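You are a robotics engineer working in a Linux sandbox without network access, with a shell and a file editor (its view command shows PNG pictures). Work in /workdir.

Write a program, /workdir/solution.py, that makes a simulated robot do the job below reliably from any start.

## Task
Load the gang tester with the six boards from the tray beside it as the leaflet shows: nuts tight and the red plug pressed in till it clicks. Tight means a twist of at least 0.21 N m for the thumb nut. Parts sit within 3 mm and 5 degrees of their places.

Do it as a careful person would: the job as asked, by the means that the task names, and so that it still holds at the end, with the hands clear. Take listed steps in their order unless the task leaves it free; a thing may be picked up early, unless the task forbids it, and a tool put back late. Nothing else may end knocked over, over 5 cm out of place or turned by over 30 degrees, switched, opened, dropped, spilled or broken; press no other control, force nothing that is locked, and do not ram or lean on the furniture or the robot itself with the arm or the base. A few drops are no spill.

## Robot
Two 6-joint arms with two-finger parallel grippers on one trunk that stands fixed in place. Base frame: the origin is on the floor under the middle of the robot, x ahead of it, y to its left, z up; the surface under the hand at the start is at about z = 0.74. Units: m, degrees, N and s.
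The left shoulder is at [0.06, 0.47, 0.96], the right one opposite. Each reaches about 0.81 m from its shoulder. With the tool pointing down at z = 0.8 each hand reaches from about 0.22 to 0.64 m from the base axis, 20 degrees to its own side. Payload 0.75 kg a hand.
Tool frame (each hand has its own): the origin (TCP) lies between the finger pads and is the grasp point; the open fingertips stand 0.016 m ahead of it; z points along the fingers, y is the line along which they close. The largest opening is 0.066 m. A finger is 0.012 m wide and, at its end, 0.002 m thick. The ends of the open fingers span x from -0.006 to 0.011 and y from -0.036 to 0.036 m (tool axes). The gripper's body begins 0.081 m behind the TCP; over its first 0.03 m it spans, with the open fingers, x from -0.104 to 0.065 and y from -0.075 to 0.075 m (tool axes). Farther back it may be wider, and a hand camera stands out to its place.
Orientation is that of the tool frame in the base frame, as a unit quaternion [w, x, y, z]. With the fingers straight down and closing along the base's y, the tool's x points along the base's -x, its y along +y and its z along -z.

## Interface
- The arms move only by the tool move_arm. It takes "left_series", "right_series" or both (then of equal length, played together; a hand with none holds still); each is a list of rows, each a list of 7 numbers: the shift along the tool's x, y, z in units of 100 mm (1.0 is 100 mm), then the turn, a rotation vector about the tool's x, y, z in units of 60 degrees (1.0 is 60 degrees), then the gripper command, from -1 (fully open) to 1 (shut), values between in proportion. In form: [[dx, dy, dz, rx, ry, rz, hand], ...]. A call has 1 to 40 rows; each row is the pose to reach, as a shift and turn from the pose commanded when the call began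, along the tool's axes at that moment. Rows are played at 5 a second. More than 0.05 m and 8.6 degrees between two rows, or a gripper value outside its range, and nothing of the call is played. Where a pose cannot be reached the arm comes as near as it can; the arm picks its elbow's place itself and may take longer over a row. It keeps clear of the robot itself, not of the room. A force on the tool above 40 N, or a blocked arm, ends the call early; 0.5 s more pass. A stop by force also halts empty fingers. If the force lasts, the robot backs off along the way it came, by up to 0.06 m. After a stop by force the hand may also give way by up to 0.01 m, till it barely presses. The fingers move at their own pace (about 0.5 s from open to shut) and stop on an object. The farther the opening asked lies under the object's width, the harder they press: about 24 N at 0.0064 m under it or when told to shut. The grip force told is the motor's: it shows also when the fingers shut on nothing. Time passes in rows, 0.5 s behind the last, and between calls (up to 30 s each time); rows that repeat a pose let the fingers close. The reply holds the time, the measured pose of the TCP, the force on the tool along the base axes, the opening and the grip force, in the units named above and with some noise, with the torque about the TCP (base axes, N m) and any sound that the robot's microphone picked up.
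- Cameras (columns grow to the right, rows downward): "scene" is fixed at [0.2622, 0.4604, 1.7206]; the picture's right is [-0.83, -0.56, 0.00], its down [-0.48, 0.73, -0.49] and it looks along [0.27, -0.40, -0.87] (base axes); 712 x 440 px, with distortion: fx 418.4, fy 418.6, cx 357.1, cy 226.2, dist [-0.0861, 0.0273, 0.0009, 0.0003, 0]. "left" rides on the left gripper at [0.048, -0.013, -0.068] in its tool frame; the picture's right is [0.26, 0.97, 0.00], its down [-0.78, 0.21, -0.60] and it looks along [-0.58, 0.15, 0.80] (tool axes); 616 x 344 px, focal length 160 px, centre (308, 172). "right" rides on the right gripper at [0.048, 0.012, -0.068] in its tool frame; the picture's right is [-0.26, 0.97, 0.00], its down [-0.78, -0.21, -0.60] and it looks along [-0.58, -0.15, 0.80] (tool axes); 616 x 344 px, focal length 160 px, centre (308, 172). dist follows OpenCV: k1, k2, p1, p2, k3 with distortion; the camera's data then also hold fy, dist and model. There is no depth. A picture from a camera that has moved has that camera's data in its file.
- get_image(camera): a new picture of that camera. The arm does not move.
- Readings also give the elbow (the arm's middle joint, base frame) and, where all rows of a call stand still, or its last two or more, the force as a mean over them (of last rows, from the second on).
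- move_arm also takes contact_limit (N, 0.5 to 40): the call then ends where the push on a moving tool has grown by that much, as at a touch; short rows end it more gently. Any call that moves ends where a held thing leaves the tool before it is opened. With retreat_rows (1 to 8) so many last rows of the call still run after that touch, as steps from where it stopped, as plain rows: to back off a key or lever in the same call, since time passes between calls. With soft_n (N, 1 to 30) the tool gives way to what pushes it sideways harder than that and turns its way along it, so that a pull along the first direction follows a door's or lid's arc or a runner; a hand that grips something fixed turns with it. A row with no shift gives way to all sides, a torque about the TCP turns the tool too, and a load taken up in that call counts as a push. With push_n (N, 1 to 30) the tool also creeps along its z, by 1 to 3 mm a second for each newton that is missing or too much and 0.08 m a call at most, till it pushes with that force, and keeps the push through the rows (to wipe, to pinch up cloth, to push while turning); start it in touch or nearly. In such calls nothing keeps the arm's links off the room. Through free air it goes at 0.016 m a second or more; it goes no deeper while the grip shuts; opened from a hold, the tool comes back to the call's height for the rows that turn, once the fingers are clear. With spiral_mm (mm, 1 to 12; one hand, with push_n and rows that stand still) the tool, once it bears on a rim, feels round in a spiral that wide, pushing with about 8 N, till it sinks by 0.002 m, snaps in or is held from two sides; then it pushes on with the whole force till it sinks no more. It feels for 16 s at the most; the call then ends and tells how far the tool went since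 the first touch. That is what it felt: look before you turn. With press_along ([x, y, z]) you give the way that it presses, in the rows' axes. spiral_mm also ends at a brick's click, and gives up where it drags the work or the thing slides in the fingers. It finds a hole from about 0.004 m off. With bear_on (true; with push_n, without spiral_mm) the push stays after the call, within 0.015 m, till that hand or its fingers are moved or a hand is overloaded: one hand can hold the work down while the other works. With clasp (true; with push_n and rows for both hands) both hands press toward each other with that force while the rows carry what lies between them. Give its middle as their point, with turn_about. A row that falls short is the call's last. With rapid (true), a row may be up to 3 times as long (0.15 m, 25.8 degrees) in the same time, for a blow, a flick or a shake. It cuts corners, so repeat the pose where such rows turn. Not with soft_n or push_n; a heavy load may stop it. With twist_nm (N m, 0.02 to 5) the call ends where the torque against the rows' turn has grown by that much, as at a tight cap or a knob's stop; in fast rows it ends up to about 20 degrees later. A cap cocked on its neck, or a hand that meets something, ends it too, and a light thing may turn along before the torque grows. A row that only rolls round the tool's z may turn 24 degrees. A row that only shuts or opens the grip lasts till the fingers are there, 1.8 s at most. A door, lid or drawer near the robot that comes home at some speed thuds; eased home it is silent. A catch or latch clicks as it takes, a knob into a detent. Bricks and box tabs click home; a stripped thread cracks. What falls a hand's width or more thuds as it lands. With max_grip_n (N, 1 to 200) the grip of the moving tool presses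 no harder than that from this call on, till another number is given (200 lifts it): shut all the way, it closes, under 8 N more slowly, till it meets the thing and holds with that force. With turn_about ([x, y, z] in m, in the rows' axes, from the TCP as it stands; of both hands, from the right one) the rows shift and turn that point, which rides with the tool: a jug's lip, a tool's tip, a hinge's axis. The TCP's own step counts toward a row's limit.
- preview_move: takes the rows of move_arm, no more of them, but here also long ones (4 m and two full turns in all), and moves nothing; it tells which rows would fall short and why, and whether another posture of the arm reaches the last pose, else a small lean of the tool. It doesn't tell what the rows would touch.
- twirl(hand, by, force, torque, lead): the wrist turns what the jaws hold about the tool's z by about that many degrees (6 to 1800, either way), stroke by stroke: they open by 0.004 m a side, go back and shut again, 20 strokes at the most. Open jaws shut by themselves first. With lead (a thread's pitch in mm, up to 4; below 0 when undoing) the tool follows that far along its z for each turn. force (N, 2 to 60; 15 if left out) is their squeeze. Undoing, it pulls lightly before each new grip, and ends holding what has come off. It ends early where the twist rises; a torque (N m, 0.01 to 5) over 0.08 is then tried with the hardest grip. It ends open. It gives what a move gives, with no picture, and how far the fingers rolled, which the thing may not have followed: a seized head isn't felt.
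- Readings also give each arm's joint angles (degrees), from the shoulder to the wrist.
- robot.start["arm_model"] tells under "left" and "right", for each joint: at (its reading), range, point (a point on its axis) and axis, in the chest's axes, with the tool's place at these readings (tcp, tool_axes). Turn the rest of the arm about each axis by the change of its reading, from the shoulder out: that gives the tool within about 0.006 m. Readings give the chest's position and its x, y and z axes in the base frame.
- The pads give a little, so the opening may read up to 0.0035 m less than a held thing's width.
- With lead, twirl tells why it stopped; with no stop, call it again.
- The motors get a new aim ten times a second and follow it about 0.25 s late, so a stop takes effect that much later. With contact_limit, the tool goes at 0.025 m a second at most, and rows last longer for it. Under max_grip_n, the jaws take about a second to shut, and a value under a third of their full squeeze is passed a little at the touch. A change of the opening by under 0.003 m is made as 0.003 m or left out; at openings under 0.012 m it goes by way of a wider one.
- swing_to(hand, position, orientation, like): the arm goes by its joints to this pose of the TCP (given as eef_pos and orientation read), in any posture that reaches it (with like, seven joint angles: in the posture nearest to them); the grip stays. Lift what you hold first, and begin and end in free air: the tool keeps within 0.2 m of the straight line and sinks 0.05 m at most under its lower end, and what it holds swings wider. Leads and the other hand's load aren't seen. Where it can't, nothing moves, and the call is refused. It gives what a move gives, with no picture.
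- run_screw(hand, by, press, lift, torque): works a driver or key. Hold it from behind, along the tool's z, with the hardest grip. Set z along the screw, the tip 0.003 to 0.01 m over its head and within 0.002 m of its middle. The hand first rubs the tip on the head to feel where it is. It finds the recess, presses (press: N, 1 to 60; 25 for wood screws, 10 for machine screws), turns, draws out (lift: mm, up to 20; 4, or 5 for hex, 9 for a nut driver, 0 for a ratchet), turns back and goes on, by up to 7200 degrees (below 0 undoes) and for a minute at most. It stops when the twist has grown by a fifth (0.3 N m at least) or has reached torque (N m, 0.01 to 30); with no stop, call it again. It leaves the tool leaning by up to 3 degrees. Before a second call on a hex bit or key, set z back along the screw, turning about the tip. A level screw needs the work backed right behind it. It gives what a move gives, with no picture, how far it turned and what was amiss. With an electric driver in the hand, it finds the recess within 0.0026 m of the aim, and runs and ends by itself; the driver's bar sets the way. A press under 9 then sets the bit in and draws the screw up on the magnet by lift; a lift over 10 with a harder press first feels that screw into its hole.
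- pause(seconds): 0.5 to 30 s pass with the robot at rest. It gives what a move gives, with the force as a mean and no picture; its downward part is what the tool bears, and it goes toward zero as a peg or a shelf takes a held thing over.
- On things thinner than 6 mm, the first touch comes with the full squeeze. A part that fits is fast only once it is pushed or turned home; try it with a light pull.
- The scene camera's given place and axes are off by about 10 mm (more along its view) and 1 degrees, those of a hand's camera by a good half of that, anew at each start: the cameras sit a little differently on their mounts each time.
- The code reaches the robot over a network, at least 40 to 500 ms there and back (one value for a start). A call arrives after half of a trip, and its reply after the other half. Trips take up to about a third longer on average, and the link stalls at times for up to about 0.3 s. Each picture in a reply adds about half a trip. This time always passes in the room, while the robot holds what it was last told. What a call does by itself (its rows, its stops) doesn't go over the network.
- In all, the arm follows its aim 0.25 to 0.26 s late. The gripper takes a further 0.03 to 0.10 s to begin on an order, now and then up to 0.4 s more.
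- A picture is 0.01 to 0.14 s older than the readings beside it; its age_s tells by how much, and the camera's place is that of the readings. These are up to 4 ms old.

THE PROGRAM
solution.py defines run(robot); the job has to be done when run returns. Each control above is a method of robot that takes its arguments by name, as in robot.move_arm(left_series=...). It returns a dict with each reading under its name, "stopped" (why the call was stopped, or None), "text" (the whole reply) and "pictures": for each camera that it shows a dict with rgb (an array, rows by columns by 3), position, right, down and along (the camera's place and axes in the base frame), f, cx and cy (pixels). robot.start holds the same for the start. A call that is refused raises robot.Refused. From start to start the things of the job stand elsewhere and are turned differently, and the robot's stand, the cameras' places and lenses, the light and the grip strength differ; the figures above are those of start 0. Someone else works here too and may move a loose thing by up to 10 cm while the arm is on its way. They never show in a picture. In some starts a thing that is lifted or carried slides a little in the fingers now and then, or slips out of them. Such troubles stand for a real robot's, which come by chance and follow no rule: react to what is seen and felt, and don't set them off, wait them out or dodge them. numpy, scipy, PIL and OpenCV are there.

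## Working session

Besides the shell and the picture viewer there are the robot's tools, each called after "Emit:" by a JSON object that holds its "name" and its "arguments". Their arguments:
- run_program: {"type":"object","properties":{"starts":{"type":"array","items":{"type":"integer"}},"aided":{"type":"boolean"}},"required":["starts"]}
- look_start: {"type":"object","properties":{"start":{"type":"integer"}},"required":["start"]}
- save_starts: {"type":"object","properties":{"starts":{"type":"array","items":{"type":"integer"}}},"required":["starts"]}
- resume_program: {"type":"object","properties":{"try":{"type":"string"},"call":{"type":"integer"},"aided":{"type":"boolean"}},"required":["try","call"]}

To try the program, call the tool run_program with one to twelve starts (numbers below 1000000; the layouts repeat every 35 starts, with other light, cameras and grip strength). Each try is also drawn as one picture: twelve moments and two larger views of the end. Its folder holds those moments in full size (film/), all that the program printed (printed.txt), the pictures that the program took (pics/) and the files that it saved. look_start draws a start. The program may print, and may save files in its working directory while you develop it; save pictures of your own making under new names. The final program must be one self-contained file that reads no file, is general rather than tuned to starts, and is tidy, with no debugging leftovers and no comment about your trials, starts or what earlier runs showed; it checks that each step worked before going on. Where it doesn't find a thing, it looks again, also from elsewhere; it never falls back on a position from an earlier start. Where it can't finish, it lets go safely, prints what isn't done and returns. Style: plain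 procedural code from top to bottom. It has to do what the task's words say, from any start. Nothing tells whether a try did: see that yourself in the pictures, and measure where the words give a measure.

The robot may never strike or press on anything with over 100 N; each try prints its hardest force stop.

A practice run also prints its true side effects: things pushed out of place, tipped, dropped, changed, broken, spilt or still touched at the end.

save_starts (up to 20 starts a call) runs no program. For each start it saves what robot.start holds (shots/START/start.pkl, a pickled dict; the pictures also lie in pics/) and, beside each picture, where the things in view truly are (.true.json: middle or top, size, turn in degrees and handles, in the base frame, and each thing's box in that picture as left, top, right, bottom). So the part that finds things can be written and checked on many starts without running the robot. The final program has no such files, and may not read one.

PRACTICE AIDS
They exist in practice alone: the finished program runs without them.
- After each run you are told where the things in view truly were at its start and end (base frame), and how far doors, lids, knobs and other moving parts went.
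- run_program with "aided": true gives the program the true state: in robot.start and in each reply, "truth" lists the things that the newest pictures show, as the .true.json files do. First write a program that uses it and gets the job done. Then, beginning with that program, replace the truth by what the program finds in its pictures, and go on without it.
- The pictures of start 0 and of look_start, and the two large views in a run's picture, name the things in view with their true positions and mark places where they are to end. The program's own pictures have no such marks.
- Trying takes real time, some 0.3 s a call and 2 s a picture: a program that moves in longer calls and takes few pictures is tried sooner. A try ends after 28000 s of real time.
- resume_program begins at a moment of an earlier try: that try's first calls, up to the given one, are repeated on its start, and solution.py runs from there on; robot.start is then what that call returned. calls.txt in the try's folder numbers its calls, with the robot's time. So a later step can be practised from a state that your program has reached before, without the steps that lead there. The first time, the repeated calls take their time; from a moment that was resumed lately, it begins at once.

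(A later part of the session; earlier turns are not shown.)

View /workdir/v/n.png

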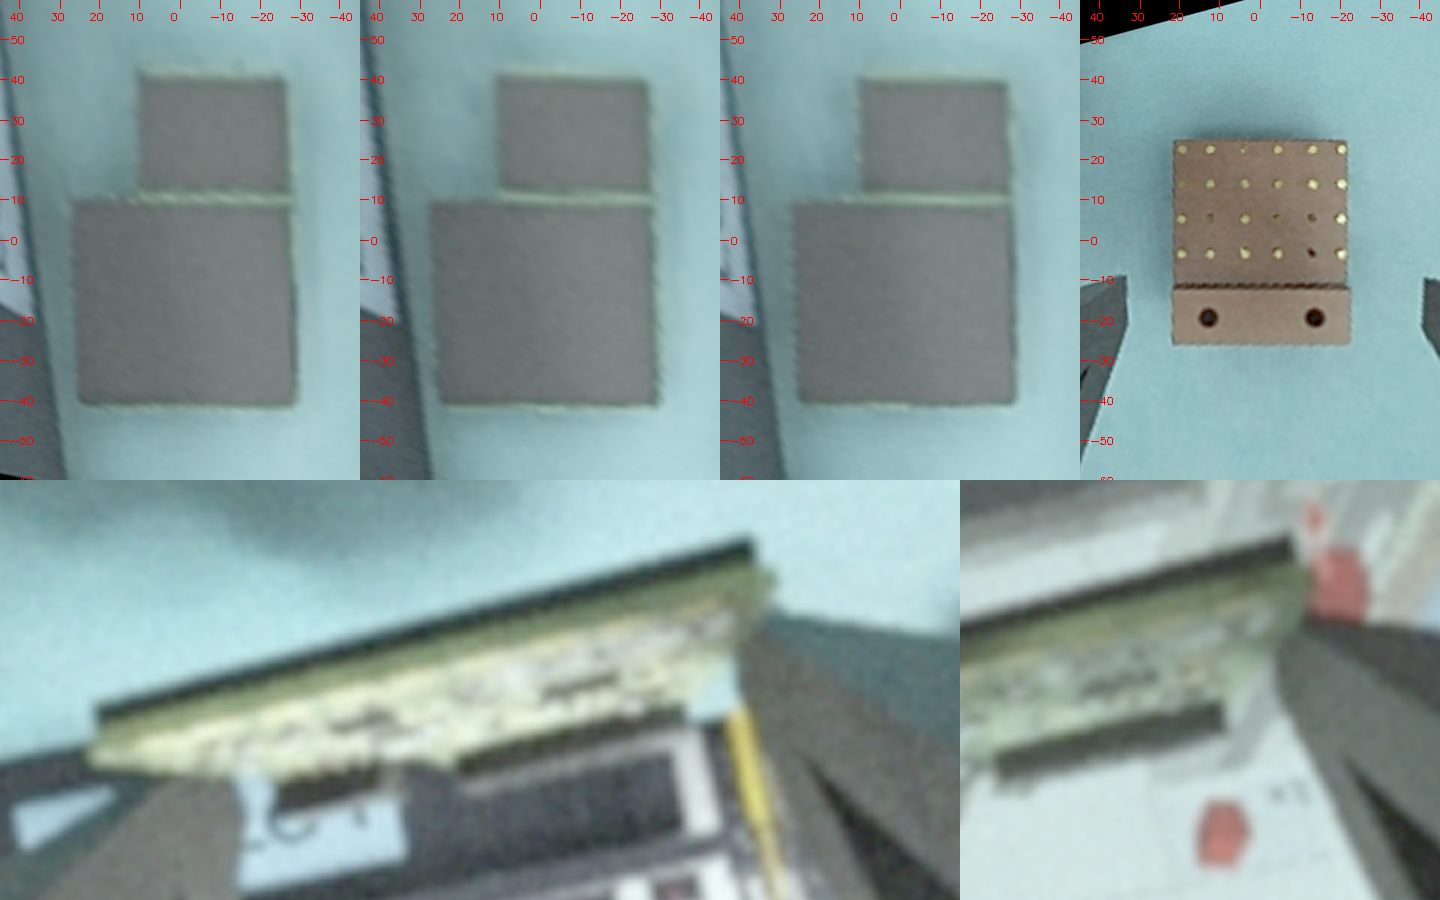

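```bash
cd /workdir; ls; ls src dev | head -150; wc -l src/*; cat mk.sh; cat src/p1*
```

```text
__pycache__
dev
mk.sh
pics
runs
shots
solution.py
src
start0
v
dev:
C39.pkl
V1.pkl
ba.py
cal_015_start4_left.pkl
cal_015_start4_right.pkl
cal_017_start13_left.pkl
cal_017_start13_right.pkl
cal_017_start2_left.pkl
cal_017_start2_right.pkl
cal_017_start9_left.pkl
cal_017_start9_right.pkl
cal_025_start0_left.pkl
cal_025_start0_right.pkl
cal_025_start7_left.pkl
cal_025_start7_right.pkl
cal_026_start11_left.pkl
cal_026_start11_right.pkl
cal_026_start16_left.pkl
cal_026_start16_right.pkl
cal_026_start5_left.pkl
cal_026_start5_right.pkl
cal_026_start8_left.pkl
cal_026_start8_right.pkl
cal_029_start9_left.pkl
cal_029_start9_right.pkl
core.py
drops.py
ex10.py
ex11.py
ex12.py
ex13.py
ex14.py
ex2.py
ex3.py
ex4.py
ex5.py
ex6.py
ex7.py
ex8.py
ex9.py
ex_base.py
eyes.pkl
fing.pkl
fing.py
geo.py
hook.py
kin.py
leaflets.pkl
lib.py
par.py
par2.py
pnp.py
rb.py
refine.py
rn.py
rn2.py
rp.py
sheet.py
show.py
sl.sh
src_v1
src_v2
src_v3
src_v4
sub.py
sum.sh
t1.py
t10.py
t11.py
t12.py
t13.py
t14.pkl
t14.py
t15.py
t16.py
t17.py
t18.py
t19.py
t2.py
t20.py
t21.py
t22.py
t23.py
t24.py
t25.py
t26.py
t27.py
t28.py
t28b.py
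t29.py
t3.pkl
t3.py
t30.py
t31.py
t32.py
t4.pkl
t4.py
t40.py
t41.py
t42.py
t43.py
t44.py
t45.py
t46.py
t47.py
t48.py
t49.py
t5.pkl
t5.py
t50.py
t51.py
t52.py
t53.py
t54.py
t55.py
t56.py
t57.py
t58.py
t59.py
t6.py
t60.py
t61.py
t62.py
t63.py
t64.py
t65.py
t7.py
t8.py
t9.py
things2.pkl
tw.py
views.pkl
vis.py
zoom.py

src:
p1.py
p2.py
p3.py
p4.py
p5.py
p6.py
p7.py
p8.py
p8n.py
p9.py
  110 src/p1.py
  169 src/p2.py
  133 src/p3.py
   93 src/p4.py
  181 src/p5.py
  141 src/p6.py
  103 src/p7.py
  249 src/p8.py
   70 src/p8n.py
  120 src/p9.py
 1369 total
#!/bin/sh
# mk.sh [extra files]: build solution.py from src (+ dev extras)
cat /workdir/src/p*.py "$@" > /workdir/solution.py; python -m py_compile /workdir/solution.py
"""Loads the gang tester: boards, probe heads, clamp bars, thumb nuts and the interlock plug.

Things are found by fitting solid models to the edges in the hand cameras' pictures. Poses are 4 x 4
matrices in the tester's frame: origin on the table under the middle stud, axes as the robot's base.
"""
from contextlib import suppress
from itertools import product
from types import SimpleNamespace as Record

import cv2
import numpy as np
from scipy.spatial import ConvexHull
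from scipy.spatial.transform import Rotation


# ---------------------------------------------------------------- geometry

def rx(a):
    c, s = np.cos(np.radians(a)), np.sin(np.radians(a))
    return np.array([[1, 0, 0], [0, c, -s], [0, s, c]])


def ry(a):
    c, s = np.cos(np.radians(a)), np.sin(np.radians(a))
    return np.array([[c, 0, s], [0, 1, 0], [-s, 0, c]])


def rz(a):
    c, s = np.cos(np.radians(a)), np.sin(np.radians(a))
    return np.array([[c, -s, 0], [s, c, 0], [0, 0, 1]])


def frame(p=(0, 0, 0), R=np.eye(3)):
    T = np.eye(4)
    T[:3, :3], T[:3, 3] = R, p
    return T


def inv(T):
    return frame(-T[:3, :3].T @ T[:3, 3], T[:3, :3].T)


def apply(T, p):
    return np.asarray(p) @ T[..., :3, :3].swapaxes(-1, -2) + (T[..., None, :3, 3] if T.ndim > 2 else T[:3, 3])


def nudge(x):
    """The pose for a shift (m) and a rotation vector (degrees)."""
    return frame(x[:3], Rotation.from_rotvec(x[3:], degrees=True).as_matrix())


def between(A, B):
    """The shift and rotation vector that lead from A to B, in A's axes."""
    D = inv(A) @ B
    return np.r_[D[:3, 3], Rotation.from_matrix(D[:3, :3]).as_rotvec(degrees=True)]


def raised(T, height):
    return frame([0, 0, height]) @ T


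def heading(T):
    return np.degrees(np.arctan2(T[1, 0], T[0, 0]))


def unit(v):
    return v / (np.linalg.norm(v, axis=-1, keepdims=True) + 1e-12)


def tool_pose(p, yaw=0, pitch=0, roll=0):
    """A hand at p that points down, leaning its fingers by pitch toward the direction yaw."""
    return frame(p, rz(yaw) @ ry(180 - pitch) @ rz(roll))


# ---------------------------------------------------------------- the arms' kinematics, in the base frame

UPPER, FOREARM, HAND, BEND = 0.30594, 0.3, 0.1997, 11.31


def shoulder(side):
    return np.array([0.06, -0.47 * side, 0.96])


def forward(side, q):
    A = rz(side * q[0])
    B = A @ ry(q[1] + q[2])
    R = B @ rz(side * q[3]) @ ry(q[4]) @ rz(side * q[5])
    return frame(shoulder(side) + UPPER * (A @ ry(q[1] + BEND))[:, 2] + FOREARM * B[:, 2] + HAND * R[:, 2], R)


def inverse(side, T):
    """Joint angles for a tool pose, elbow up. Out of reach, the elbow comes out straight."""
    w = T[:3, 3] - HAND * T[:3, 2] - shoulder(side)
    bend = np.arccos(np.clip((w @ w - UPPER ** 2 - FOREARM ** 2) / (2 * UPPER * FOREARM), -1, 1))
    rise = np.arctan2(np.hypot(w[0], w[1]), w[2]) - np.arctan2(FOREARM * np.sin(bend), UPPER + FOREARM * np.cos(bend))
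    waist = np.arctan2(w[1], w[0])
    M = (rz(np.degrees(waist)) @ ry(np.degrees(rise + bend))).T @ T[:3, :3]
    q = [side * waist, rise, bend, side * np.arctan2(M[1, 2], M[0, 2]), np.arccos(np.clip(M[2, 2], -1, 1)),
         side * np.arctan2(M[2, 1], -M[2, 0])]
    return np.degrees(q) + [0, -BEND, BEND, 0, 0, 0]


def levers(side, q):
    """How far the upper arm, the forearm and the hand stick out, and the hand's pull on the wrist's first two joints."""
    A = rz(side * q[0])
    B = A @ ry(q[1] + q[2])
    C = B @ rz(side * q[3])
    hand = (C @ ry(q[4]))[:, 2]
    return np.array([np.sin(np.radians(q[1] + BEND)), B[:, 2] @ A[:, 0], hand @ A[:, 0],
                     side * (hand[0] * B[1, 2] - hand[1] * B[0, 2]), hand[0] * C[1, 1] - hand[1] * C[0, 1]])
```

```bash
cd /workdir; cat src/p2* src/p3*
```

```text
# ---------------------------------------------------------------- solid models, given in mm

WHITE, GREY, STEEL, CASE = (230, 228, 222), (180, 178, 172), (170, 170, 170), (185, 180, 170)
PLATE, PAD, PANEL, FOAM, DARK = (42, 40, 50), (66, 65, 82), (105, 105, 108), (56, 60, 70), (52, 55, 53)
TEAL, GREEN, BROWN, GOLD = (110, 165, 170), (165, 188, 145), (120, 82, 55), (205, 175, 90)
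BLUE, RED, BLACK, RIM = (82, 136, 220), (200, 75, 68), (25, 22, 22), (82, 86, 95)
COLUMN, BAR_TOP = 0.082, 0.0882


def hull(points, colour, edges=True):
    return np.array(points, float) / 1000, np.array(colour, float), edges


def box(x0, x1, y0, y1, z0, z1, colour, edges=True):
    return hull(list(product((x0, x1), (y0, y1), (z0, z1))), colour, edges)


def prism(corners, z0, z1, colour, edges=True):
    return hull([(x, y, z) for x, y in corners for z in (z0, z1)], colour, edges)


def circle(x, y, r, n=16):
    return [(x + r * np.cos(a), y + r * np.sin(a)) for a in np.arange(n) * 2 * np.pi / n]


def rounded(x, y, a, b, r):
    return [(x + s * (a - r + r * np.cos(u)), y + t * (b - r + r * np.sin(u)))
            for u in np.linspace(0, np.pi / 2, 5) for s, t in product((-1, 1), (-1, 1))]


def spot(corners, z, colour):
    return prism(corners, z - 0.3, z + 0.05, colour)


def moved(solids, T):
    return [(apply(T, p), colour, edges) for p, colour, edges in solids]


def build(solids, step):
    """A body of convex solids: their planes, and samples along the edges that show in pictures."""
    planes, samples = [], []
    for s, (p, _, edges) in enumerate(solids):
        h = ConvexHull(p)
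        n = h.equations[:, :3]
        face = (n @ n.T > 0.9995).argmax(1)
        planes.append(h.equations[np.unique(face)])
        for i, k in product(range(len(n)), range(3)):
            j = h.neighbors[i, k]
            if i < j and face[i] != face[j]:
                a, b = p[np.delete(h.simplices[i], k)]
                count = max(1, round(np.linalg.norm(b - a) / step))
                samples += [(s, edges, *(a + (b - a) * (m + 0.5) / count), *(b - a), *n[i], *n[j]) for m in range(count)]
    samples, most = np.array(samples), max(map(len, planes))
    shown = samples[samples[:, 1] > 0]
    centre = np.array([(p.min(0) + p.max(0)) / 2 for p, _, _ in solids])
    corners = np.vstack([p for p, _, _ in solids])
    return Record(planes=np.array([np.pad(q, ((0, most - len(q)), (0, 0)), 'edge') for q in planes]), centre=centre,
                  radius=np.array([np.linalg.norm(s[0] - c, axis=1).max() for s, c in zip(solids, centre)]),
                  colour=np.array([s[1] for s in solids]), corners=corners, size=np.linalg.norm(corners, axis=1).max(),
                  bounds=(corners.min(0), corners.max(0)),
                  skin=np.vstack([corners, samples[::int(0.003 / step) + 1, 2:5]]), solid=shown[:, 0].astype(int),
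                  point=shown[:, 2:5], tangent=unit(shown[:, 5:8]), n1=shown[:, 8:11], n2=shown[:, 11:14])


def tester_solids():
    nest = [box(5.9, 23.1, -23.9, 23.9, 46, 55.5, GREY), box(27.2, 104.9, -21.9, 21.9, 46, 51.8, PAD),
            box(23.2, 40.2, 28.7, 33.9, 46, 55.3, WHITE), box(23.2, 40.2, -33.9, -28.7, 46, 55.3, WHITE),
            box(108.8, 114, -33.9, 33.9, 46, 55.3, WHITE), box(90, 114, 28.7, 33.9, 46, 55.3, WHITE),
            box(76.8, 114, -33.9, -11.7, 46, 55.3, WHITE)]
    nest += [prism(circle(14.6, y, 1.8, 6), 55, 67.5, STEEL, False) for y in (-13, 13)]
    solids = [box(-123.6, 123.6, -128.4, 125.5, 38.3, 46, PLATE), box(-123.6, 123.6, -169.6, -128.4, 38.3, 45.6, PANEL),
              box(-123.6, 123.6, -169.6, 125.5, 0, 38.3, CASE, False)]
    for y in (COLUMN, 0, -COLUMN):
        solids += moved(nest, frame([0, y, 0])) + moved(nest, frame([0, y, 0], rz(180)))
        solids += moved([prism(circle(0, 0, 3.6, 8), 46, 78, PANEL, False), prism(circle(0, 0, 4.1, 12), 78, 102.5, STEEL)],
                        frame([0, y, 0]))
    solids += [box(-76.8, -42.8, y, y + 2.3, 45, 55.9, BLACK) for y in (-160.9, -139)]
    return solids + [box(x, x + 2.3, -160.9, -136.7, 45, 55.9, BLACK) for x in (-76.8, -45.1)]


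def board_solids():
    return [prism([(-42, -25), (-39, -28), (10.1, -28), (10.1, 28), (-39, 28), (-42, 25)], 0, 1.6, GREEN),
            prism([(10.1, -11), (39, -11), (42, -8), (42, 25), (39, 28), (10.1, 28)], 0, 1.6, GREEN),
            prism(rounded(26.9, 8.5, 12.2, 17.5, 10.6), 1.6, 6.3, DARK), spot(rounded(26.9, 8.5, 8.1, 13.4, 7.6), 6.3, (170, 190, 160)),
            box(-1.7, 10.4, -27.2, -13.3, 1.6, 6.9, DARK), box(-19.9, -12, 8, 16, 1.6, 2, DARK),
            box(-29.2, -24.8, -11, -5, 1.6, 2, DARK), box(0.2, 3.9, 16.6, 21.5, 1.6, 2, DARK)]


def head_solids():
    solids = [box(-25, -11.6, -21.9, 21.9, 0.3, 18.7, BROWN), box(-11.6, 25, -21.9, 21.9, 3.2, 18.7, BROWN)]
    for s in (-1, 1):
        solids.append(hull([(x, s * y, z) for x in (-7.7, 23.6) for y, z in ((12.7, 18), (16.5, 18), (14.2, 23), (16.5, 23))], BROWN))
        solids.append(spot(circle(-18.4, s * 13, 2.2, 12), 18.7, BLACK))
        solids += [spot(circle(-2.8 + 8.5 * i, s * y, 1.5, 8), 18.7, GOLD) for i in range(4) for y in (3.9, 19.5)]
    return solids


def tray_solids():
    solids = [box(-129.5, 129.5, y, y + 10, 0, 62, RIM) for y in (-135, 125)] + [box(-66, 65, -125, 125, 0, 22, FOAM, False)]
    solids += [box(x, x + 10, -135, 135, 0, 62, RIM) for x in (-129.5, 119.5)]
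    for x0, x1 in ((-120, -66), (-39, 39), (65, 120)):
        solids.append(box(x0, x1, -125, 125, 0, 35, FOAM, False))
        solids += [box(x0, x1, y0, y1, 30, 39, FOAM, False) for y0, y1 in ((-125, -105), (-43, -31), (31, 43), (105, 125))]
    return solids


def finger_solids(s):
    def cut(x, z, thickness):
        return [(x, s * 0.1 * (16 - z), z), (x, s * (0.1 * (16 - z) + thickness), z)]
    return [hull(cut(-0.44, 16, 1.9) + cut(9.44, 16, 1.9) + cut(20.2, -38, 20.4) + cut(-19.7, -38, 20.4), DARK),
            hull(cut(21, -37, 21) + cut(-20, -37, 21) + cut(-26.5, -57, 24) + cut(30.5, -48, 24) + cut(31.5, -60, 24)
                 + cut(-20.5, -85, 24) + cut(19.5, -85, 24), DARK, False),
            hull(cut(13, -10, 12.5) + cut(-9, -10, 12.5) + cut(19, -37, 25) + cut(-19, -37, 25) + cut(-20, -70, 29) + cut(20, -70, 29),
                 DARK, False)]


TESTER = build(tester_solids(), 0.0025)
TABLE = build([box(-340, 330, -700, 700, -20, 0, TEAL, False)], 1)
FINGERS = {s: build(finger_solids(s), 0.001) for s in (-1, 1)}
PALM = build([box(-36, 32, -76, 76, -112, -78, DARK), box(-34, 34, -34, 34, -235, -112, DARK),
              hull([(x, y, z) for x, z in ((30, -84), (48, -70), (61, -74), (68, -87), (55, -97)) for y in (-24, 24)], DARK),
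              hull([(x, y, z) for x, z in ((-36, -116), (-97, -95), (-112, -126), (-76, -149)) for y in (-25, 25)], DARK)], 0.008)
BODY = dict(
    board=build(board_solids(), 0.0012),
    head=build(head_solids(), 0.0012),
    bar=build([box(-50, 50, -12, 12, 0, 11.8, BLUE), spot(circle(0, 0, 4.6), 11.8, (12, 25, 60))], 0.0012),
    nut=build([prism(circle(0, 0, 14.25, 20), 4, 15, DARK), prism(circle(0, 0, 11.2), 0, 4, DARK),
               spot(circle(0, 0, 6.1), 15, GOLD), spot(circle(0, 0, 4), 15.05, BLACK)], 0.0012),
    plug=build([hull([(x * (15.2 - e), y * (10.6 - e), z) for x, y in product((-1, 1), (-1, 1))
                      for z, e in ((12.7, 0), (32, 0), (34.1, 1.8))], RED), box(-13.8, 13.8, -9, 9, 0, 12.7, RED)], 0.0012),
    tray=build(tray_solids(), 0.004),
    leaflet=build([hull([(x, y, z) for x, z in ((0, 0), (160, 0), (153, 266)) for y in (-215, 215)], WHITE)], 0.004),
    stand=build([box(-300, 205, -650, 650, 700, 840, DARK, False)], 1))
POCKETS = [frame([x, y, 0]) for x in (-0.052, 0.052) for y in (-0.0737, 0, 0.0737)]


def fingers(T, gap):
    return [(FINGERS[s], T @ frame([0, s * gap / 2, 0])) for s in (-1, 1)]


def beyond(body, p):
    """How far points in a body's frame lie outside the box round it."""
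    return np.maximum(body.bounds[0] - p, p - body.bounds[1]).max(1)


def depth_in(p, body, limit):
    """How near any of the points in its frame comes to a body, at most limit; below zero inside it."""
    p = p[beyond(body, p) < limit]
    if not len(p):
        return limit
    i, s = np.nonzero((p * p).sum(1)[:, None] - 2 * p @ body.centre.T + (body.centre ** 2).sum(1) < (body.radius + limit) ** 2)
    return (np.einsum('nfk,nk->nf', body.planes[s, :, :3], p[i]) + body.planes[s, :, 3]).max(1).min(initial=limit)


def clearance(movers, scene, limit):
    """The least distance between two lists of placed bodies, at most limit."""
    for a, A in movers:
        points = apply(A, a.skin)
        low, high = points.min(0), points.max(0)
        gaps = [np.maximum(low - B[:3, 3], B[:3, 3] - high).max() - b.size for b, B in scene]
        for b, B in (pair for pair, gap in zip(scene, gaps) if gap < limit):
            p = (points - B[:3, 3]) @ B[:3, :3]
            if beyond(b, p).min() < limit + 0.004:
                limit = min(depth_in(p, b, limit), depth_in(apply(inv(A) @ B, b.skin), a, limit))
            if limit < 0:
                return limit
    return limit


# ---------------------------------------------------------------- fitting bodies to pictures

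def pixel(view, p):
    return view.f * p[..., :2] / np.maximum(p[..., 2:], 1e-3) + view.centre


def rays(view, uv):
    return unit(np.c_[(np.asarray(uv, float) - view.centre) / view.f, np.ones(len(uv))])


def inside(view, uv, margin=2):
    h, w = view.rgb.shape[:2]
    return (uv[..., 0] > margin) & (uv[..., 0] < w - 1 - margin) & (uv[..., 1] > margin) & (uv[..., 1] < h - 1 - margin)


def sample(image, uv):
    flat = uv.reshape(-1, 2).astype(np.float32)
    grid = np.pad(flat, ((0, -len(flat) % 256 + 256), (0, 0))).reshape(-1, 256, 2)
    out = cv2.remap(image, grid, None, cv2.INTER_LINEAR, borderMode=cv2.BORDER_REPLICATE)
    return out.reshape(grid.shape[0] * 256, -1)[:len(flat)].reshape(*uv.shape[:-1], *image.shape[2:])


def cast(view, scene, uv):
    """What each pixel's ray meets first: distance, body, solid and shaded colour."""
    sight = rays(view, uv)
    middle = unit(sight.sum(0))
    spread = np.arccos(np.clip((sight @ middle).min(initial=1), -1, 1))
    depth, owner, solid = np.full(len(uv), 9.0), np.full(len(uv), -1), np.full(len(uv), -1)
    colour = np.zeros((len(uv), 3))
    for k, (body, T) in enumerate(scene):
        local = inv(T) @ view.pose
        eye = local[:3, 3]
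        c = (body.centre - eye) @ local[:3, :3]
        far = np.linalg.norm(c, axis=1)
        near = np.flatnonzero((far < body.radius) | (np.arccos(np.clip(c @ middle / far, -1, 1))
                                                     < spread + np.arcsin(np.minimum(body.radius / far, 1))))
        r, s = np.nonzero(far[near] ** 2 - np.maximum(sight @ c[near].T, 0) ** 2 < body.radius[near] ** 2)
        if not len(r):
            continue
        s, planes = near[s], body.planes
        rate = np.einsum('nfk,nk->nf', planes[s, :, :3], sight[r] @ local[:3, :3].T) + 1e-12
        t = -(planes[..., :3] @ eye + planes[..., 3])[s] / rate
        entering = np.where(rate < 0, t, -9)
        face, first = entering.argmax(1), entering.max(1)
        hit = np.flatnonzero((first > 0) & (first < np.where(rate > 0, t, 9).min(1)) & (first < depth[r]))
        hit = hit[np.argsort(-first[hit])]
        r, s = r[hit], s[hit]
        depth[r], owner[r], solid[r] = first[hit], k, s
        colour[r] = body.colour[s] * (0.72 + 0.28 * planes[s, face[hit], :3] @ T[2, :3])[:, None]
    return depth, owner, solid, colour


def outline(view, body, T, others, backdrop=None, most=1000):
    """The visible edge samples of a body, each with the step in colour that is expected across it."""
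    to_camera = inv(view.pose) @ T
    sight = inv(to_camera)[:3, 3] - body.point
    front1, front2 = (body.n1 * sight).sum(1) > 0, (body.n2 * sight).sum(1) > 0
    sharp = (body.n1 * body.n2).sum(1) < 0.8
    p = apply(to_camera, body.point)
    uv = pixel(view, p)
    keep = np.flatnonzero(((front1 != front2) | (front1 & sharp)) & (p[:, 2] > 0.015) & inside(view, uv))
    keep = keep[np.linspace(0, len(keep) - 1, min(len(keep), 2 * most)).astype(int)]
    p, uv = p[keep], uv[keep]
    normal = unit(pixel(view, p + 1e-4 * body.tangent[keep] @ to_camera[:3, :3].T) - uv) @ [[0, 1], [-1, 0]]
    found = cast(view, [(body, T)] + others, np.vstack([uv + k * normal for k in (-0.6, 0.6, -1.6, 1.6)]))
    depth, owner, solid, colour = (np.stack(np.split(a, 4)) for a in found)
    distance = np.linalg.norm(p, axis=1)
    own = (owner == 0) & (solid == body.solid[keep])
    intricate = np.array([False] + [other is not TABLE and other is not BODY['tray'] for other, _ in others] + [False])
    hidden = (depth < distance + np.where(intricate[owner], 0.007, -0.008)) & ~own
    if backdrop is not None:
        colour[owner < 0], owner[owner < 0] = backdrop, 0
    step = colour[3] - colour[2]
    good = ((own & (depth > distance - 0.006))[:2].any(0) & ~hidden.any(0) & (owner >= 0).all(0)
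            & (np.linalg.norm(step, axis=1) > 30) & ((step * (colour[1] - colour[0])).sum(1) > 0.3 * (step * step).sum(1)))
    return Record(point=body.point[keep[good]], uv=uv[good], normal=normal[good], step=step[good])


def measure(view, edges, span):
    """Where each edge sample truly lies along its normal, and how clearly it shows."""
    k = np.arange(-span - 2, span + 3)
    line = edges.uv[:, None] + k[:, None] * edges.normal[:, None]
    side = (edges.normal @ [[0, 1], [-1, 0]])[:, None]
    profile = np.einsum('nkc,nc->nk', sum(sample(view.rgb, line + a * side) for a in (-1, 0, 1)) / 3, unit(edges.step))
    g = (profile[:, 2:] - profile[:, :-2]) / np.linalg.norm(edges.step, axis=1)[:, None]
    peak = (g[:, 1:-1] >= g[:, 2:]) & (g[:, 1:-1] > g[:, :-2])
    merit = np.clip(g[:, 1:-1], 0, 0.7) * peak * np.exp(-0.5 * (k[2:-2] / (span + 0.5)) ** 2)
    i, n = merit.argmax(1) + 1, np.arange(len(g))
    a, b, c = g[n, i - 1], g[n, i], g[n, i + 1]
    shift = k[i + 1] + np.clip((c - a) / np.maximum(4 * b - 2 * a - 2 * c, 1e-6), -0.5, 0.5)
    return edges.uv + shift[:, None] * edges.normal, np.clip((merit.max(1) - 0.1) / 0.3, 0, 1)


def fit(view, body, T, others, sigma, spans=(5, 3, 2), prior=None, backdrop=None):
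    """Slide a body, held to a prior pose by sigma, till its edges lie on those of the picture.

    Gives the pose, the share of its edge samples that were found, their count, and the information in them.
    """
    prior, stiff = T if prior is None else prior, 1 / np.square(sigma)
    for span in spans:
        edges = outline(view, body, T, others, backdrop)
        if len(edges.uv) < 12:
            return Record(pose=T, share=0.0, count=0, info=np.zeros((6, 6)))
        target, clear = measure(view, edges, span)
        for scale in span * np.array([1, 0.6, 0.4, 0.3]):
            to_camera = inv(view.pose) @ T
            p = apply(to_camera, edges.point)
            miss = ((pixel(view, p) - target) * edges.normal).sum(1)
            pull = np.c_[edges.normal, -(edges.normal * p[:, :2]).sum(1) / p[:, 2]] * view.f / p[:, 2:] @ to_camera[:3, :3]
            J = np.c_[pull, np.radians(np.cross(edges.point, pull))]
            weight = clear / (1 + (miss / scale) ** 2) ** 2
            info = J.T @ (J * weight[:, None])
            T = T @ nudge(-np.linalg.solve(info + np.diag(stiff), J.T @ (weight * miss) + stiff * between(prior, T)))
    return Record(pose=T, share=np.mean((clear > 0.2) & (np.abs(miss) < 1)), count=len(miss), info=info)


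def search(view, body, T, others, poses, blur=1.5, backdrop=None):
    """How well the body's edges, as they show at T, agree with the picture at each of many poses near it."""
    edges = outline(view, body, T, others, backdrop, most=300)
    if len(edges.uv) < 12:
        return np.zeros(len(poses))
    if blur not in view.slopes:
        soft = cv2.GaussianBlur(view.rgb, (0, 0), blur)
        view.slopes[blur] = [cv2.Sobel(soft, -1, dx, 1 - dx, scale=blur * 0.3) for dx in (1, 0)]
    want = edges.step / (edges.step ** 2).sum(1)[:, None]
    merits = []
    for some in np.array_split(np.asarray(poses), len(poses) // 300 + 1):
        uv = pixel(view, apply(inv(view.pose) @ some, edges.point))
        g = sum((sample(slope, uv) * want).sum(2) * n for slope, n in zip(view.slopes[blur], edges.normal.T))
        merits.append((np.clip(g, -0.2, 0.6) * inside(view, uv)).mean(1))
    return np.concatenate(merits)
```

```bash
cd /workdir; cat src/p4* src/p5*
```

```text
# ---------------------------------------------------------------- where a hand truly is

# An arm's errors: joint offsets, sag, gains, the base against the tester, the fingers against the wrist.
ERROR = np.r_[[2.5] * 6, 0, 0.5, 0.5, 0.5, 0.5, 0, [0.015] * 6, 0.03, 0.03, 0.008, 0.7, 0.7, 3, [0.0015] * 3, [0.5] * 3]
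DRIFT = np.r_[[0.1, 0.12, 0.15, 0.2, 0.2, 0.2], np.zeros(24)]
OPEN = build([solid for s in (-1, 1) for solid in moved(finger_solids(s)[:2], frame([0, 0.033 * s, 0]))], 0.001)
TABLE_TOP = 0.74
FIXED = [(TESTER, np.eye(4)), (TABLE, np.eye(4))]


def slack(arm, q, error):
    upper, fore, _, twist, tilt = levers(arm.side, q)
    return error[:6] + error[6:12] * [0, upper + fore, fore, twist, tilt, 0] + error[12:18] * (q - [35, 40, 60, 0, 60, 0])


def locate(arm, q=None, error=None):
    """The true pose of the fingers at these readings of the joints."""
    q, error = arm.q if q is None else q, arm.error if error is None else error
    return nudge(error[18:24]) @ arm.base @ forward(arm.side, q + slack(arm, q, error)) @ nudge(error[24:])


def joints(arm, T):
    """The readings at which the fingers truly have this pose."""
    q = inverse(arm.side, inv(nudge(arm.error[18:24]) @ arm.base) @ T @ inv(nudge(arm.error[24:])))
    return q - slack(arm, q - arm.error[:6], arm.error)


def snap(arm):
    """A picture from the hand's camera, its colours evened out by those of the table."""
    picture = arm.robot.get_image(camera=arm.name)['pictures'][arm.name]
    rgb = picture['rgb'].astype(np.float32)
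    r, g, b = rgb.transpose(2, 0, 1)
    table = (g > 1.2 * r) & (b > 1.2 * r) & (np.abs(b - 1.03 * g) < 0.2 * g) & (g > 60)
    if table.sum() > 5000:
        arm.balance = (TEAL / np.median(rgb[table], 0)).astype(np.float32)
    axes = Rotation.from_matrix(np.transpose([picture['right'], picture['down'], picture['along']])).as_matrix()
    return Record(rgb=rgb * arm.balance, f=picture['f'], centre=np.array([picture['cx'], picture['cy']]) - 0.5, slopes={},
                  q=arm.q, gap=arm.gap, pose=inv(forward(arm.side, arm.q)) @ frame(picture['position'], axes))


def find_fingers(view):
    """Fit the open fingers to a picture whose pose is the camera's given place on the hand."""
    T, backdrop = np.eye(4), (150, 170, 170)
    for step, blur in ((0.004, 3), (0.0015, 1.5)):
        poses = [frame(step * np.array(d)) @ T for d in product(range(-4, 5), repeat=3)]
        T = poses[search(view, OPEN, T, [], poses, blur, backdrop).argmax()]
    found = fit(view, OPEN, T, [], [0.01] * 3 + [0.15] * 3, (4, 3, 2, 2), np.eye(4), backdrop)
    return found.share, inv(found.pose) @ view.pose


def find_tester(arm, views):
    """Search the table for the tester, and refer the arm to it."""
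    steps = np.arange(-0.048, 0.05, 0.008)
    shifts = np.array([frame([x, y, 0], rz(a)) for x, y, a in product(steps, steps, range(-20, 21, 5))])
    for view in views:
        T = forward(arm.side, view.q)
        view.pose, hand, tries = T @ arm.eye, fingers(T, view.gap), []
        for x, y in product(np.arange(0.4, 0.75, 0.1), np.arange(-0.3, 0.35, 0.1)):
            S = frame([x, y, TABLE_TOP])
            merit = search(view, TESTER, S, hand + [(TABLE, S)], S @ shifts, 2.5)
            tries.append((merit.max(), S @ shifts[merit.argmax()]))
        for _, S in sorted(tries, key=lambda t: -t[0])[:4]:
            found = fit(view, TESTER, S, hand + [(TABLE, S)], [0.02] * 3 + [4] * 3, (6, 5, 4, 3, 2, 2))
            if found.share > 0.6 and found.count > 350:
                arm.base = inv(frame([*found.pose[:2, 3], TABLE_TOP], rz(heading(found.pose))))
                return True
    return False


def learn(arm, view, things=()):
    """Place the picture by the tester in it, and correct the arm's errors by that. Tells whether the tester showed."""
    T = locate(arm, view.q)
    view.pose = T @ arm.eye
    others = [(TABLE, np.eye(4))] + fingers(T, view.gap) + list(things)
    H = np.transpose([between(np.eye(4), T @ inv(locate(arm, view.q, arm.error + d))) for d in 1e-4 * np.eye(len(ERROR))]) / 1e-4
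    arm.doubt += np.diag((DRIFT * min(1, 0.2 + np.abs(view.q - arm.seen_at).max() / 30)) ** 2)
    arm.seen_at = view.q
    spread = H @ arm.doubt @ H.T
    starts = [np.eye(4)]
    if np.trace(spread[3:, 3:]) > 1:
        poses = np.array([nudge(x) for x in np.random.default_rng(0).multivariate_normal(np.zeros(6), spread, 4000)])
        starts = poses[np.argsort(-search(view, TESTER, np.eye(4), others, poses, 2.5))[:5]]
    found = max((fit(view, TESTER, S, others, [0.02] * 3 + [4] * 3, (5, 3, 2, 2)) for S in starts), key=lambda f: f.share)
    if found.share < (0.5 if found.count > 350 else 0.68) or found.count < 180:
        return False
    noise = np.linalg.inv(found.info * 150 / found.count + np.diag([1e2] * 3 + [1e-3] * 3))
    gain = arm.doubt @ H.T @ np.linalg.inv(spread + noise)
    arm.error = arm.error + gain @ between(np.eye(4), found.pose)
    arm.doubt = arm.doubt - gain @ H @ arm.doubt
    view.pose = locate(arm, view.q) @ arm.eye
    return True


# ---------------------------------------------------------------- finding things

# For each kind: the turn after which it looks the same, its patch's size, the edge samples that must show.
LOOKS = dict(board=(360, 0.02, 200), head=(360, 0.014, 180), bar=(180, 0.016, 180), nut=(10, 0.009, 70), plug=(180, 0.009, 60))
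LYING = [0.01, 0.01, 0.002, 0.4, 0.4, 10]
UPRIGHT = np.cos(np.radians(4))
IN_TRAY, ON_TABLE = 0.036, dict(board=0.004, head=0, bar=0, nut=0, plug=0)


def fixture(kind, pose):
    return Record(kind=kind, state='fixed', merit=1, view=None, pose=pose)


def placed(things, without=None):
    return [(BODY[t.kind], t.pose) for t in things if t is not without and t.state != 'held']


def apart(A, B):
    return np.linalg.norm(A[:2, 3] - B[:2, 3])


def level(T):
    return frame(T[:3, 3], rz(heading(T)))


def resting(T):
    return level(T) if T[2, 2] > UPRIGHT else T


def coloured(kind, rgb):
    r, g, b = np.moveaxis(rgb, -1, 0)
    return dict(board=(g > 1.1 * b) & (g > 1.04 * r) & (g > 110) & (r > 0.75 * g), head=(r > 1.08 * g) & (g > 0.55 * r) & (g > 1.1 * b),
                bar=(b > 1.3 * g) & (b > 2 * r), nut=rgb.max(-1) < 105, plug=(r > 1.7 * g) & (r > 1.6 * b))[kind]


def patches(view, kind, floor, scene):
    """Points on a level where the picture has a patch of a thing's colour and size that the scene doesn't explain."""
    step, top = LOOKS[kind][1] / 4, 0.8 * BODY[kind].corners[:, 2].max()
    grid = np.stack(np.meshgrid(np.arange(-0.35, 0.26, step), np.arange(-0.62, 0.58, step), [floor + top]), -1)[:, :, 0]
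    p = apply(inv(view.pose), grid)
    uv = pixel(view, p)
    match = coloured(kind, sample(view.rgb, uv)) & inside(view, uv) & (p[..., 2] > 0.02)
    if match.any():
        match[match] = cast(view, scene, uv[match])[0] > np.linalg.norm(p[match], axis=1) + 0.001
    match = match.astype(np.float32)
    merit = cv2.GaussianBlur(match, (0, 0), 4) - cv2.GaussianBlur(match, (0, 0), 9)
    peak = (merit >= cv2.dilate(merit, np.ones((9, 9)))) & (merit > 0.09)
    return (grid[peak] - [0, 0, top])[np.argsort(-merit[peak])[:10]]


def slid_to_fit(view, kind, T, scene, along, across):
    """The merit and the pose of the best of some shifts and small turns of a thing on its level."""
    step = LOOKS[kind][1] / 5
    poses = T @ np.array([frame([x * step, y * step, 0], rz(a))
                          for x, y, a in product(range(-along, along + 1), range(-across, across + 1), (-5, 0, 5))])
    merit = search(view, BODY[kind], T, scene, poses, 1.3)
    return merit.max(), poses[merit.argmax()]


def recognise(view, kind, T, scene):
    """The best fit of a thing near a pose, however it is turned about the upright."""
    (turn, _, least), ranges = LOOKS[kind], dict(bar=(11, 4), plug=(8, 8)).get(kind, (4, 4))
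    tries = [slid_to_fit(view, kind, frame(T[:3, 3], rz(yaw)), scene, *ranges) for yaw in range(0, turn, 15)]
    tries = [fit(view, BODY[kind], S, scene, LYING, (3, 2, 2)) for _, S in sorted(tries, key=lambda t: -t[0])[:4]]
    return max(tries, key=lambda f: f.share * min(f.count, least))


def convincing(kind, found):
    return found.share > 0.68 and found.count >= LOOKS[kind][2]


def refit(view, thing, scene):
    """The best fit of a thing near its known pose; a head is tried both ways round."""
    starts = [thing.pose] + [thing.pose @ frame(R=rz(180))] * (thing.kind == 'head')
    starts += [slid_to_fit(view, thing.kind, T, scene, 4, 4)[1] for T in starts]
    return max((fit(view, BODY[thing.kind], T, scene, LYING) for T in starts), key=lambda f: f.share * min(f.count, LOOKS[thing.kind][2]))


def loose(things, kind):
    return [t for t in things if t.kind == kind and t.state == 'loose']


def update(things, view, kind):
    """Bring the loose things of a kind up to date from a picture: refit the known, add the new, drop the gone."""
    known, (_, size, least) = loose(things, kind), LOOKS[kind]
    rest = FIXED + view.hand + placed(t for t in things if t.kind != kind or t.state != 'loose')
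    fits = [refit(view, thing, rest + placed(known, thing)) for thing in known]
    for thing, found in zip(known, fits):
        if found.count >= least and found.share < 0.5:
            thing.merit = 0
    sure = [f.pose for f in fits if f.share > 0.8]
    explained = rest + [(BODY[kind], T) for T in sure]
    for p in [p for floor in [ON_TABLE[kind]] + [IN_TRAY] * (kind == 'board') for p in patches(view, kind, floor, explained)]:
        if not any(apart(T, frame(p)) < size for T in sure):
            fits.append(recognise(view, kind, frame(p), rest + placed(t for t in known if apart(t.pose, frame(p)) > 2 * size)))
            sure += [fits[-1].pose] * int(fits[-1].share > 0.85)
    for found in sorted((f for f in fits if convincing(kind, f)), key=lambda f: -f.share * min(f.count, 2 * least)):
        sight = unit(found.pose[:3, 3] - view.pose[:3, 3])
        near = [t for t in known if apart(t.pose, found.pose) < 2 * size
                or np.linalg.norm(np.cross(t.pose[:3, 3] - view.pose[:3, 3], sight)) < size]
        if not near:
            near.append(Record(kind=kind, state='loose', merit=0, view=None))
            known += near
            things += near
        merit = found.share ** 3 * found.count / np.linalg.norm(found.pose[:3, 3] - view.pose[:3, 3])
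        if near[0].view is not view and merit > 0.4 * near[0].merit:
            near[0].pose, near[0].merit, near[0].view = found.pose, merit, view
    things[:] = [t for t in things if t.merit > 0]
    if kind == 'board':
        update_tray(things, view)


def update_tray(things, view):
    """Put the tray where its pockets hold the boards that lie at its height, and its rim fits the picture."""
    boards = [t for t in loose(things, 'board') if abs(t.pose[2, 3] - IN_TRAY) < 0.008]
    fresh = sorted((t for t in boards if t.view is view), key=lambda t: -t.merit)[:2]
    if fresh:
        before = [t.pose for t in things if t.kind == 'tray']
        poses = [raised(level(t.pose), -IN_TRAY) @ inv(pocket) for t, pocket in product(fresh, POCKETS)] + before
        merit = [sum(apart(P @ pocket, t.pose) < 0.01 for pocket, t in product(POCKETS, boards))
                 + search(view, BODY['tray'], P, FIXED + view.hand, [P], 2.5)[0] + 0.2 * any(apart(P, B) < 0.01 for B in before)
                 for P in poses]
        things[:] = [t for t in things if t.kind != 'tray']
        things.append(fixture('tray', poses[np.argmax(merit)]))


def find_leaflet(view):
    """The pose of the leaflet that stands behind the tester."""
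    body, scene, T = BODY['leaflet'], FIXED + view.hand, frame([0.18, 0, 0])
    poses = [frame([x, y, 0], rz(a)) for x, y, a in product(np.arange(0.12, 0.3, 0.005), np.arange(-0.2, 0.2, 0.008), range(-14, 15, 2))]
    return fit(view, body, poses[search(view, body, T, scene, poses, 2.5).argmax()], scene, [0.01, 0.01, 0.0002, 0.1, 0.1, 3])


def astray(thing, things):
    """Whether a thing lies neither flat on the table nor in a pocket of the tray."""
    pockets = [t.pose @ pocket for t in things if t.kind == 'tray' for pocket in POCKETS]
    low = thing.pose[2, 3] < ON_TABLE[thing.kind] + 0.012
    return thing.pose[2, 2] < UPRIGHT or not (low or any(apart(P, thing.pose) < 0.008 for P in pockets))


def odd_blobs(view, kind, scene):
    """Where the scene lies behind patches that have a thing's colour and shouldn't, the largest first."""
    uv = np.stack(np.meshgrid(*(np.arange(2, n, 3) for n in view.rgb.shape[1::-1])), -1)
    odd, depth = coloured(kind, sample(view.rgb, uv)), np.zeros(uv.shape[:2])
    if odd.any():
        depth[odd], owner, _, colour = cast(view, scene, uv[odd])
        ground = np.array([body is not BODY['leaflet'] and body is not BODY['stand'] for body, _ in scene] + [False])
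        odd[odd] = ground[owner] & ~coloured(kind, colour) & (depth[odd] < 0.4)
    count, label = cv2.connectedComponents(cv2.morphologyEx(odd.astype(np.uint8), cv2.MORPH_OPEN, np.ones((2, 2))))
    blobs = [(np.sum((3 * depth[label == k] / view.f) ** 2), np.median(depth[label == k]) * rays(view, uv[label == k]).mean(0))
             for k in range(1, count)]
    return [apply(view.pose, p) for area, p in sorted(blobs, key=lambda b: -b[0])[:3] if area > LOOKS[kind][1] ** 2]


def hunt(things, view, kind):
    """Look for a fallen thing, however it lies, and add it to those that are known."""
    body, scene, rng = BODY[kind], FIXED + view.hand + placed(things), np.random.default_rng(len(things))
    middle, (_, size, least) = frame(np.mean(body.bounds, 0)), LOOKS[kind]
    faces = [np.eye(3)] * 4 + [rx(90), rx(-90), ry(90), ry(-90)] * (kind != 'board')

    def best_near(T, spread, blur):
        steps = rng.normal(size=(600, 6)) * spread
        poses = np.tile(np.eye(4), (len(steps), 1, 1))
        poses[:, :3, :3], poses[:, :3, 3] = Rotation.from_rotvec(steps[:, 3:], degrees=True).as_matrix(), steps[:, :3]
        poses = T @ middle @ poses @ inv(middle)
        merit = search(view, body, T, scene, poses, blur)
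        return merit.max(), poses[merit.argmax()]

    for p in odd_blobs(view, kind, scene):
        tries = [(0, frame(p + rng.uniform(0, 0.035) * unit(view.pose[:3, 3] - p),
                           rx(rng.normal(0, 12)) @ ry(rng.normal(0, 12)) @ rz(yaw) @ face) @ inv(middle))
                 for yaw, face in product(range(0, 360, 10), faces)]
        for keep, spread, blur in ((None, 0.4, 3), (40, 0.2, 2), (15, 0.1, 1.5)):
            tries = sorted((best_near(T, spread * np.array([size] * 3 + [18] * 3), blur) for _, T in tries[:keep]), key=lambda t: -t[0])
        found = max((fit(view, body, T, scene, [0.01] * 3 + [10] * 3, (4, 3, 2, 2)) for _, T in tries[:8]),
                    key=lambda f: f.share * min(f.count, 1.5 * least))
        if convincing(kind, found) and clearance([(body, found.pose)], FIXED + placed(things), 0) > -0.006:
            things.append(Record(kind=kind, state='loose', merit=1, view=view, pose=found.pose))
            return
```

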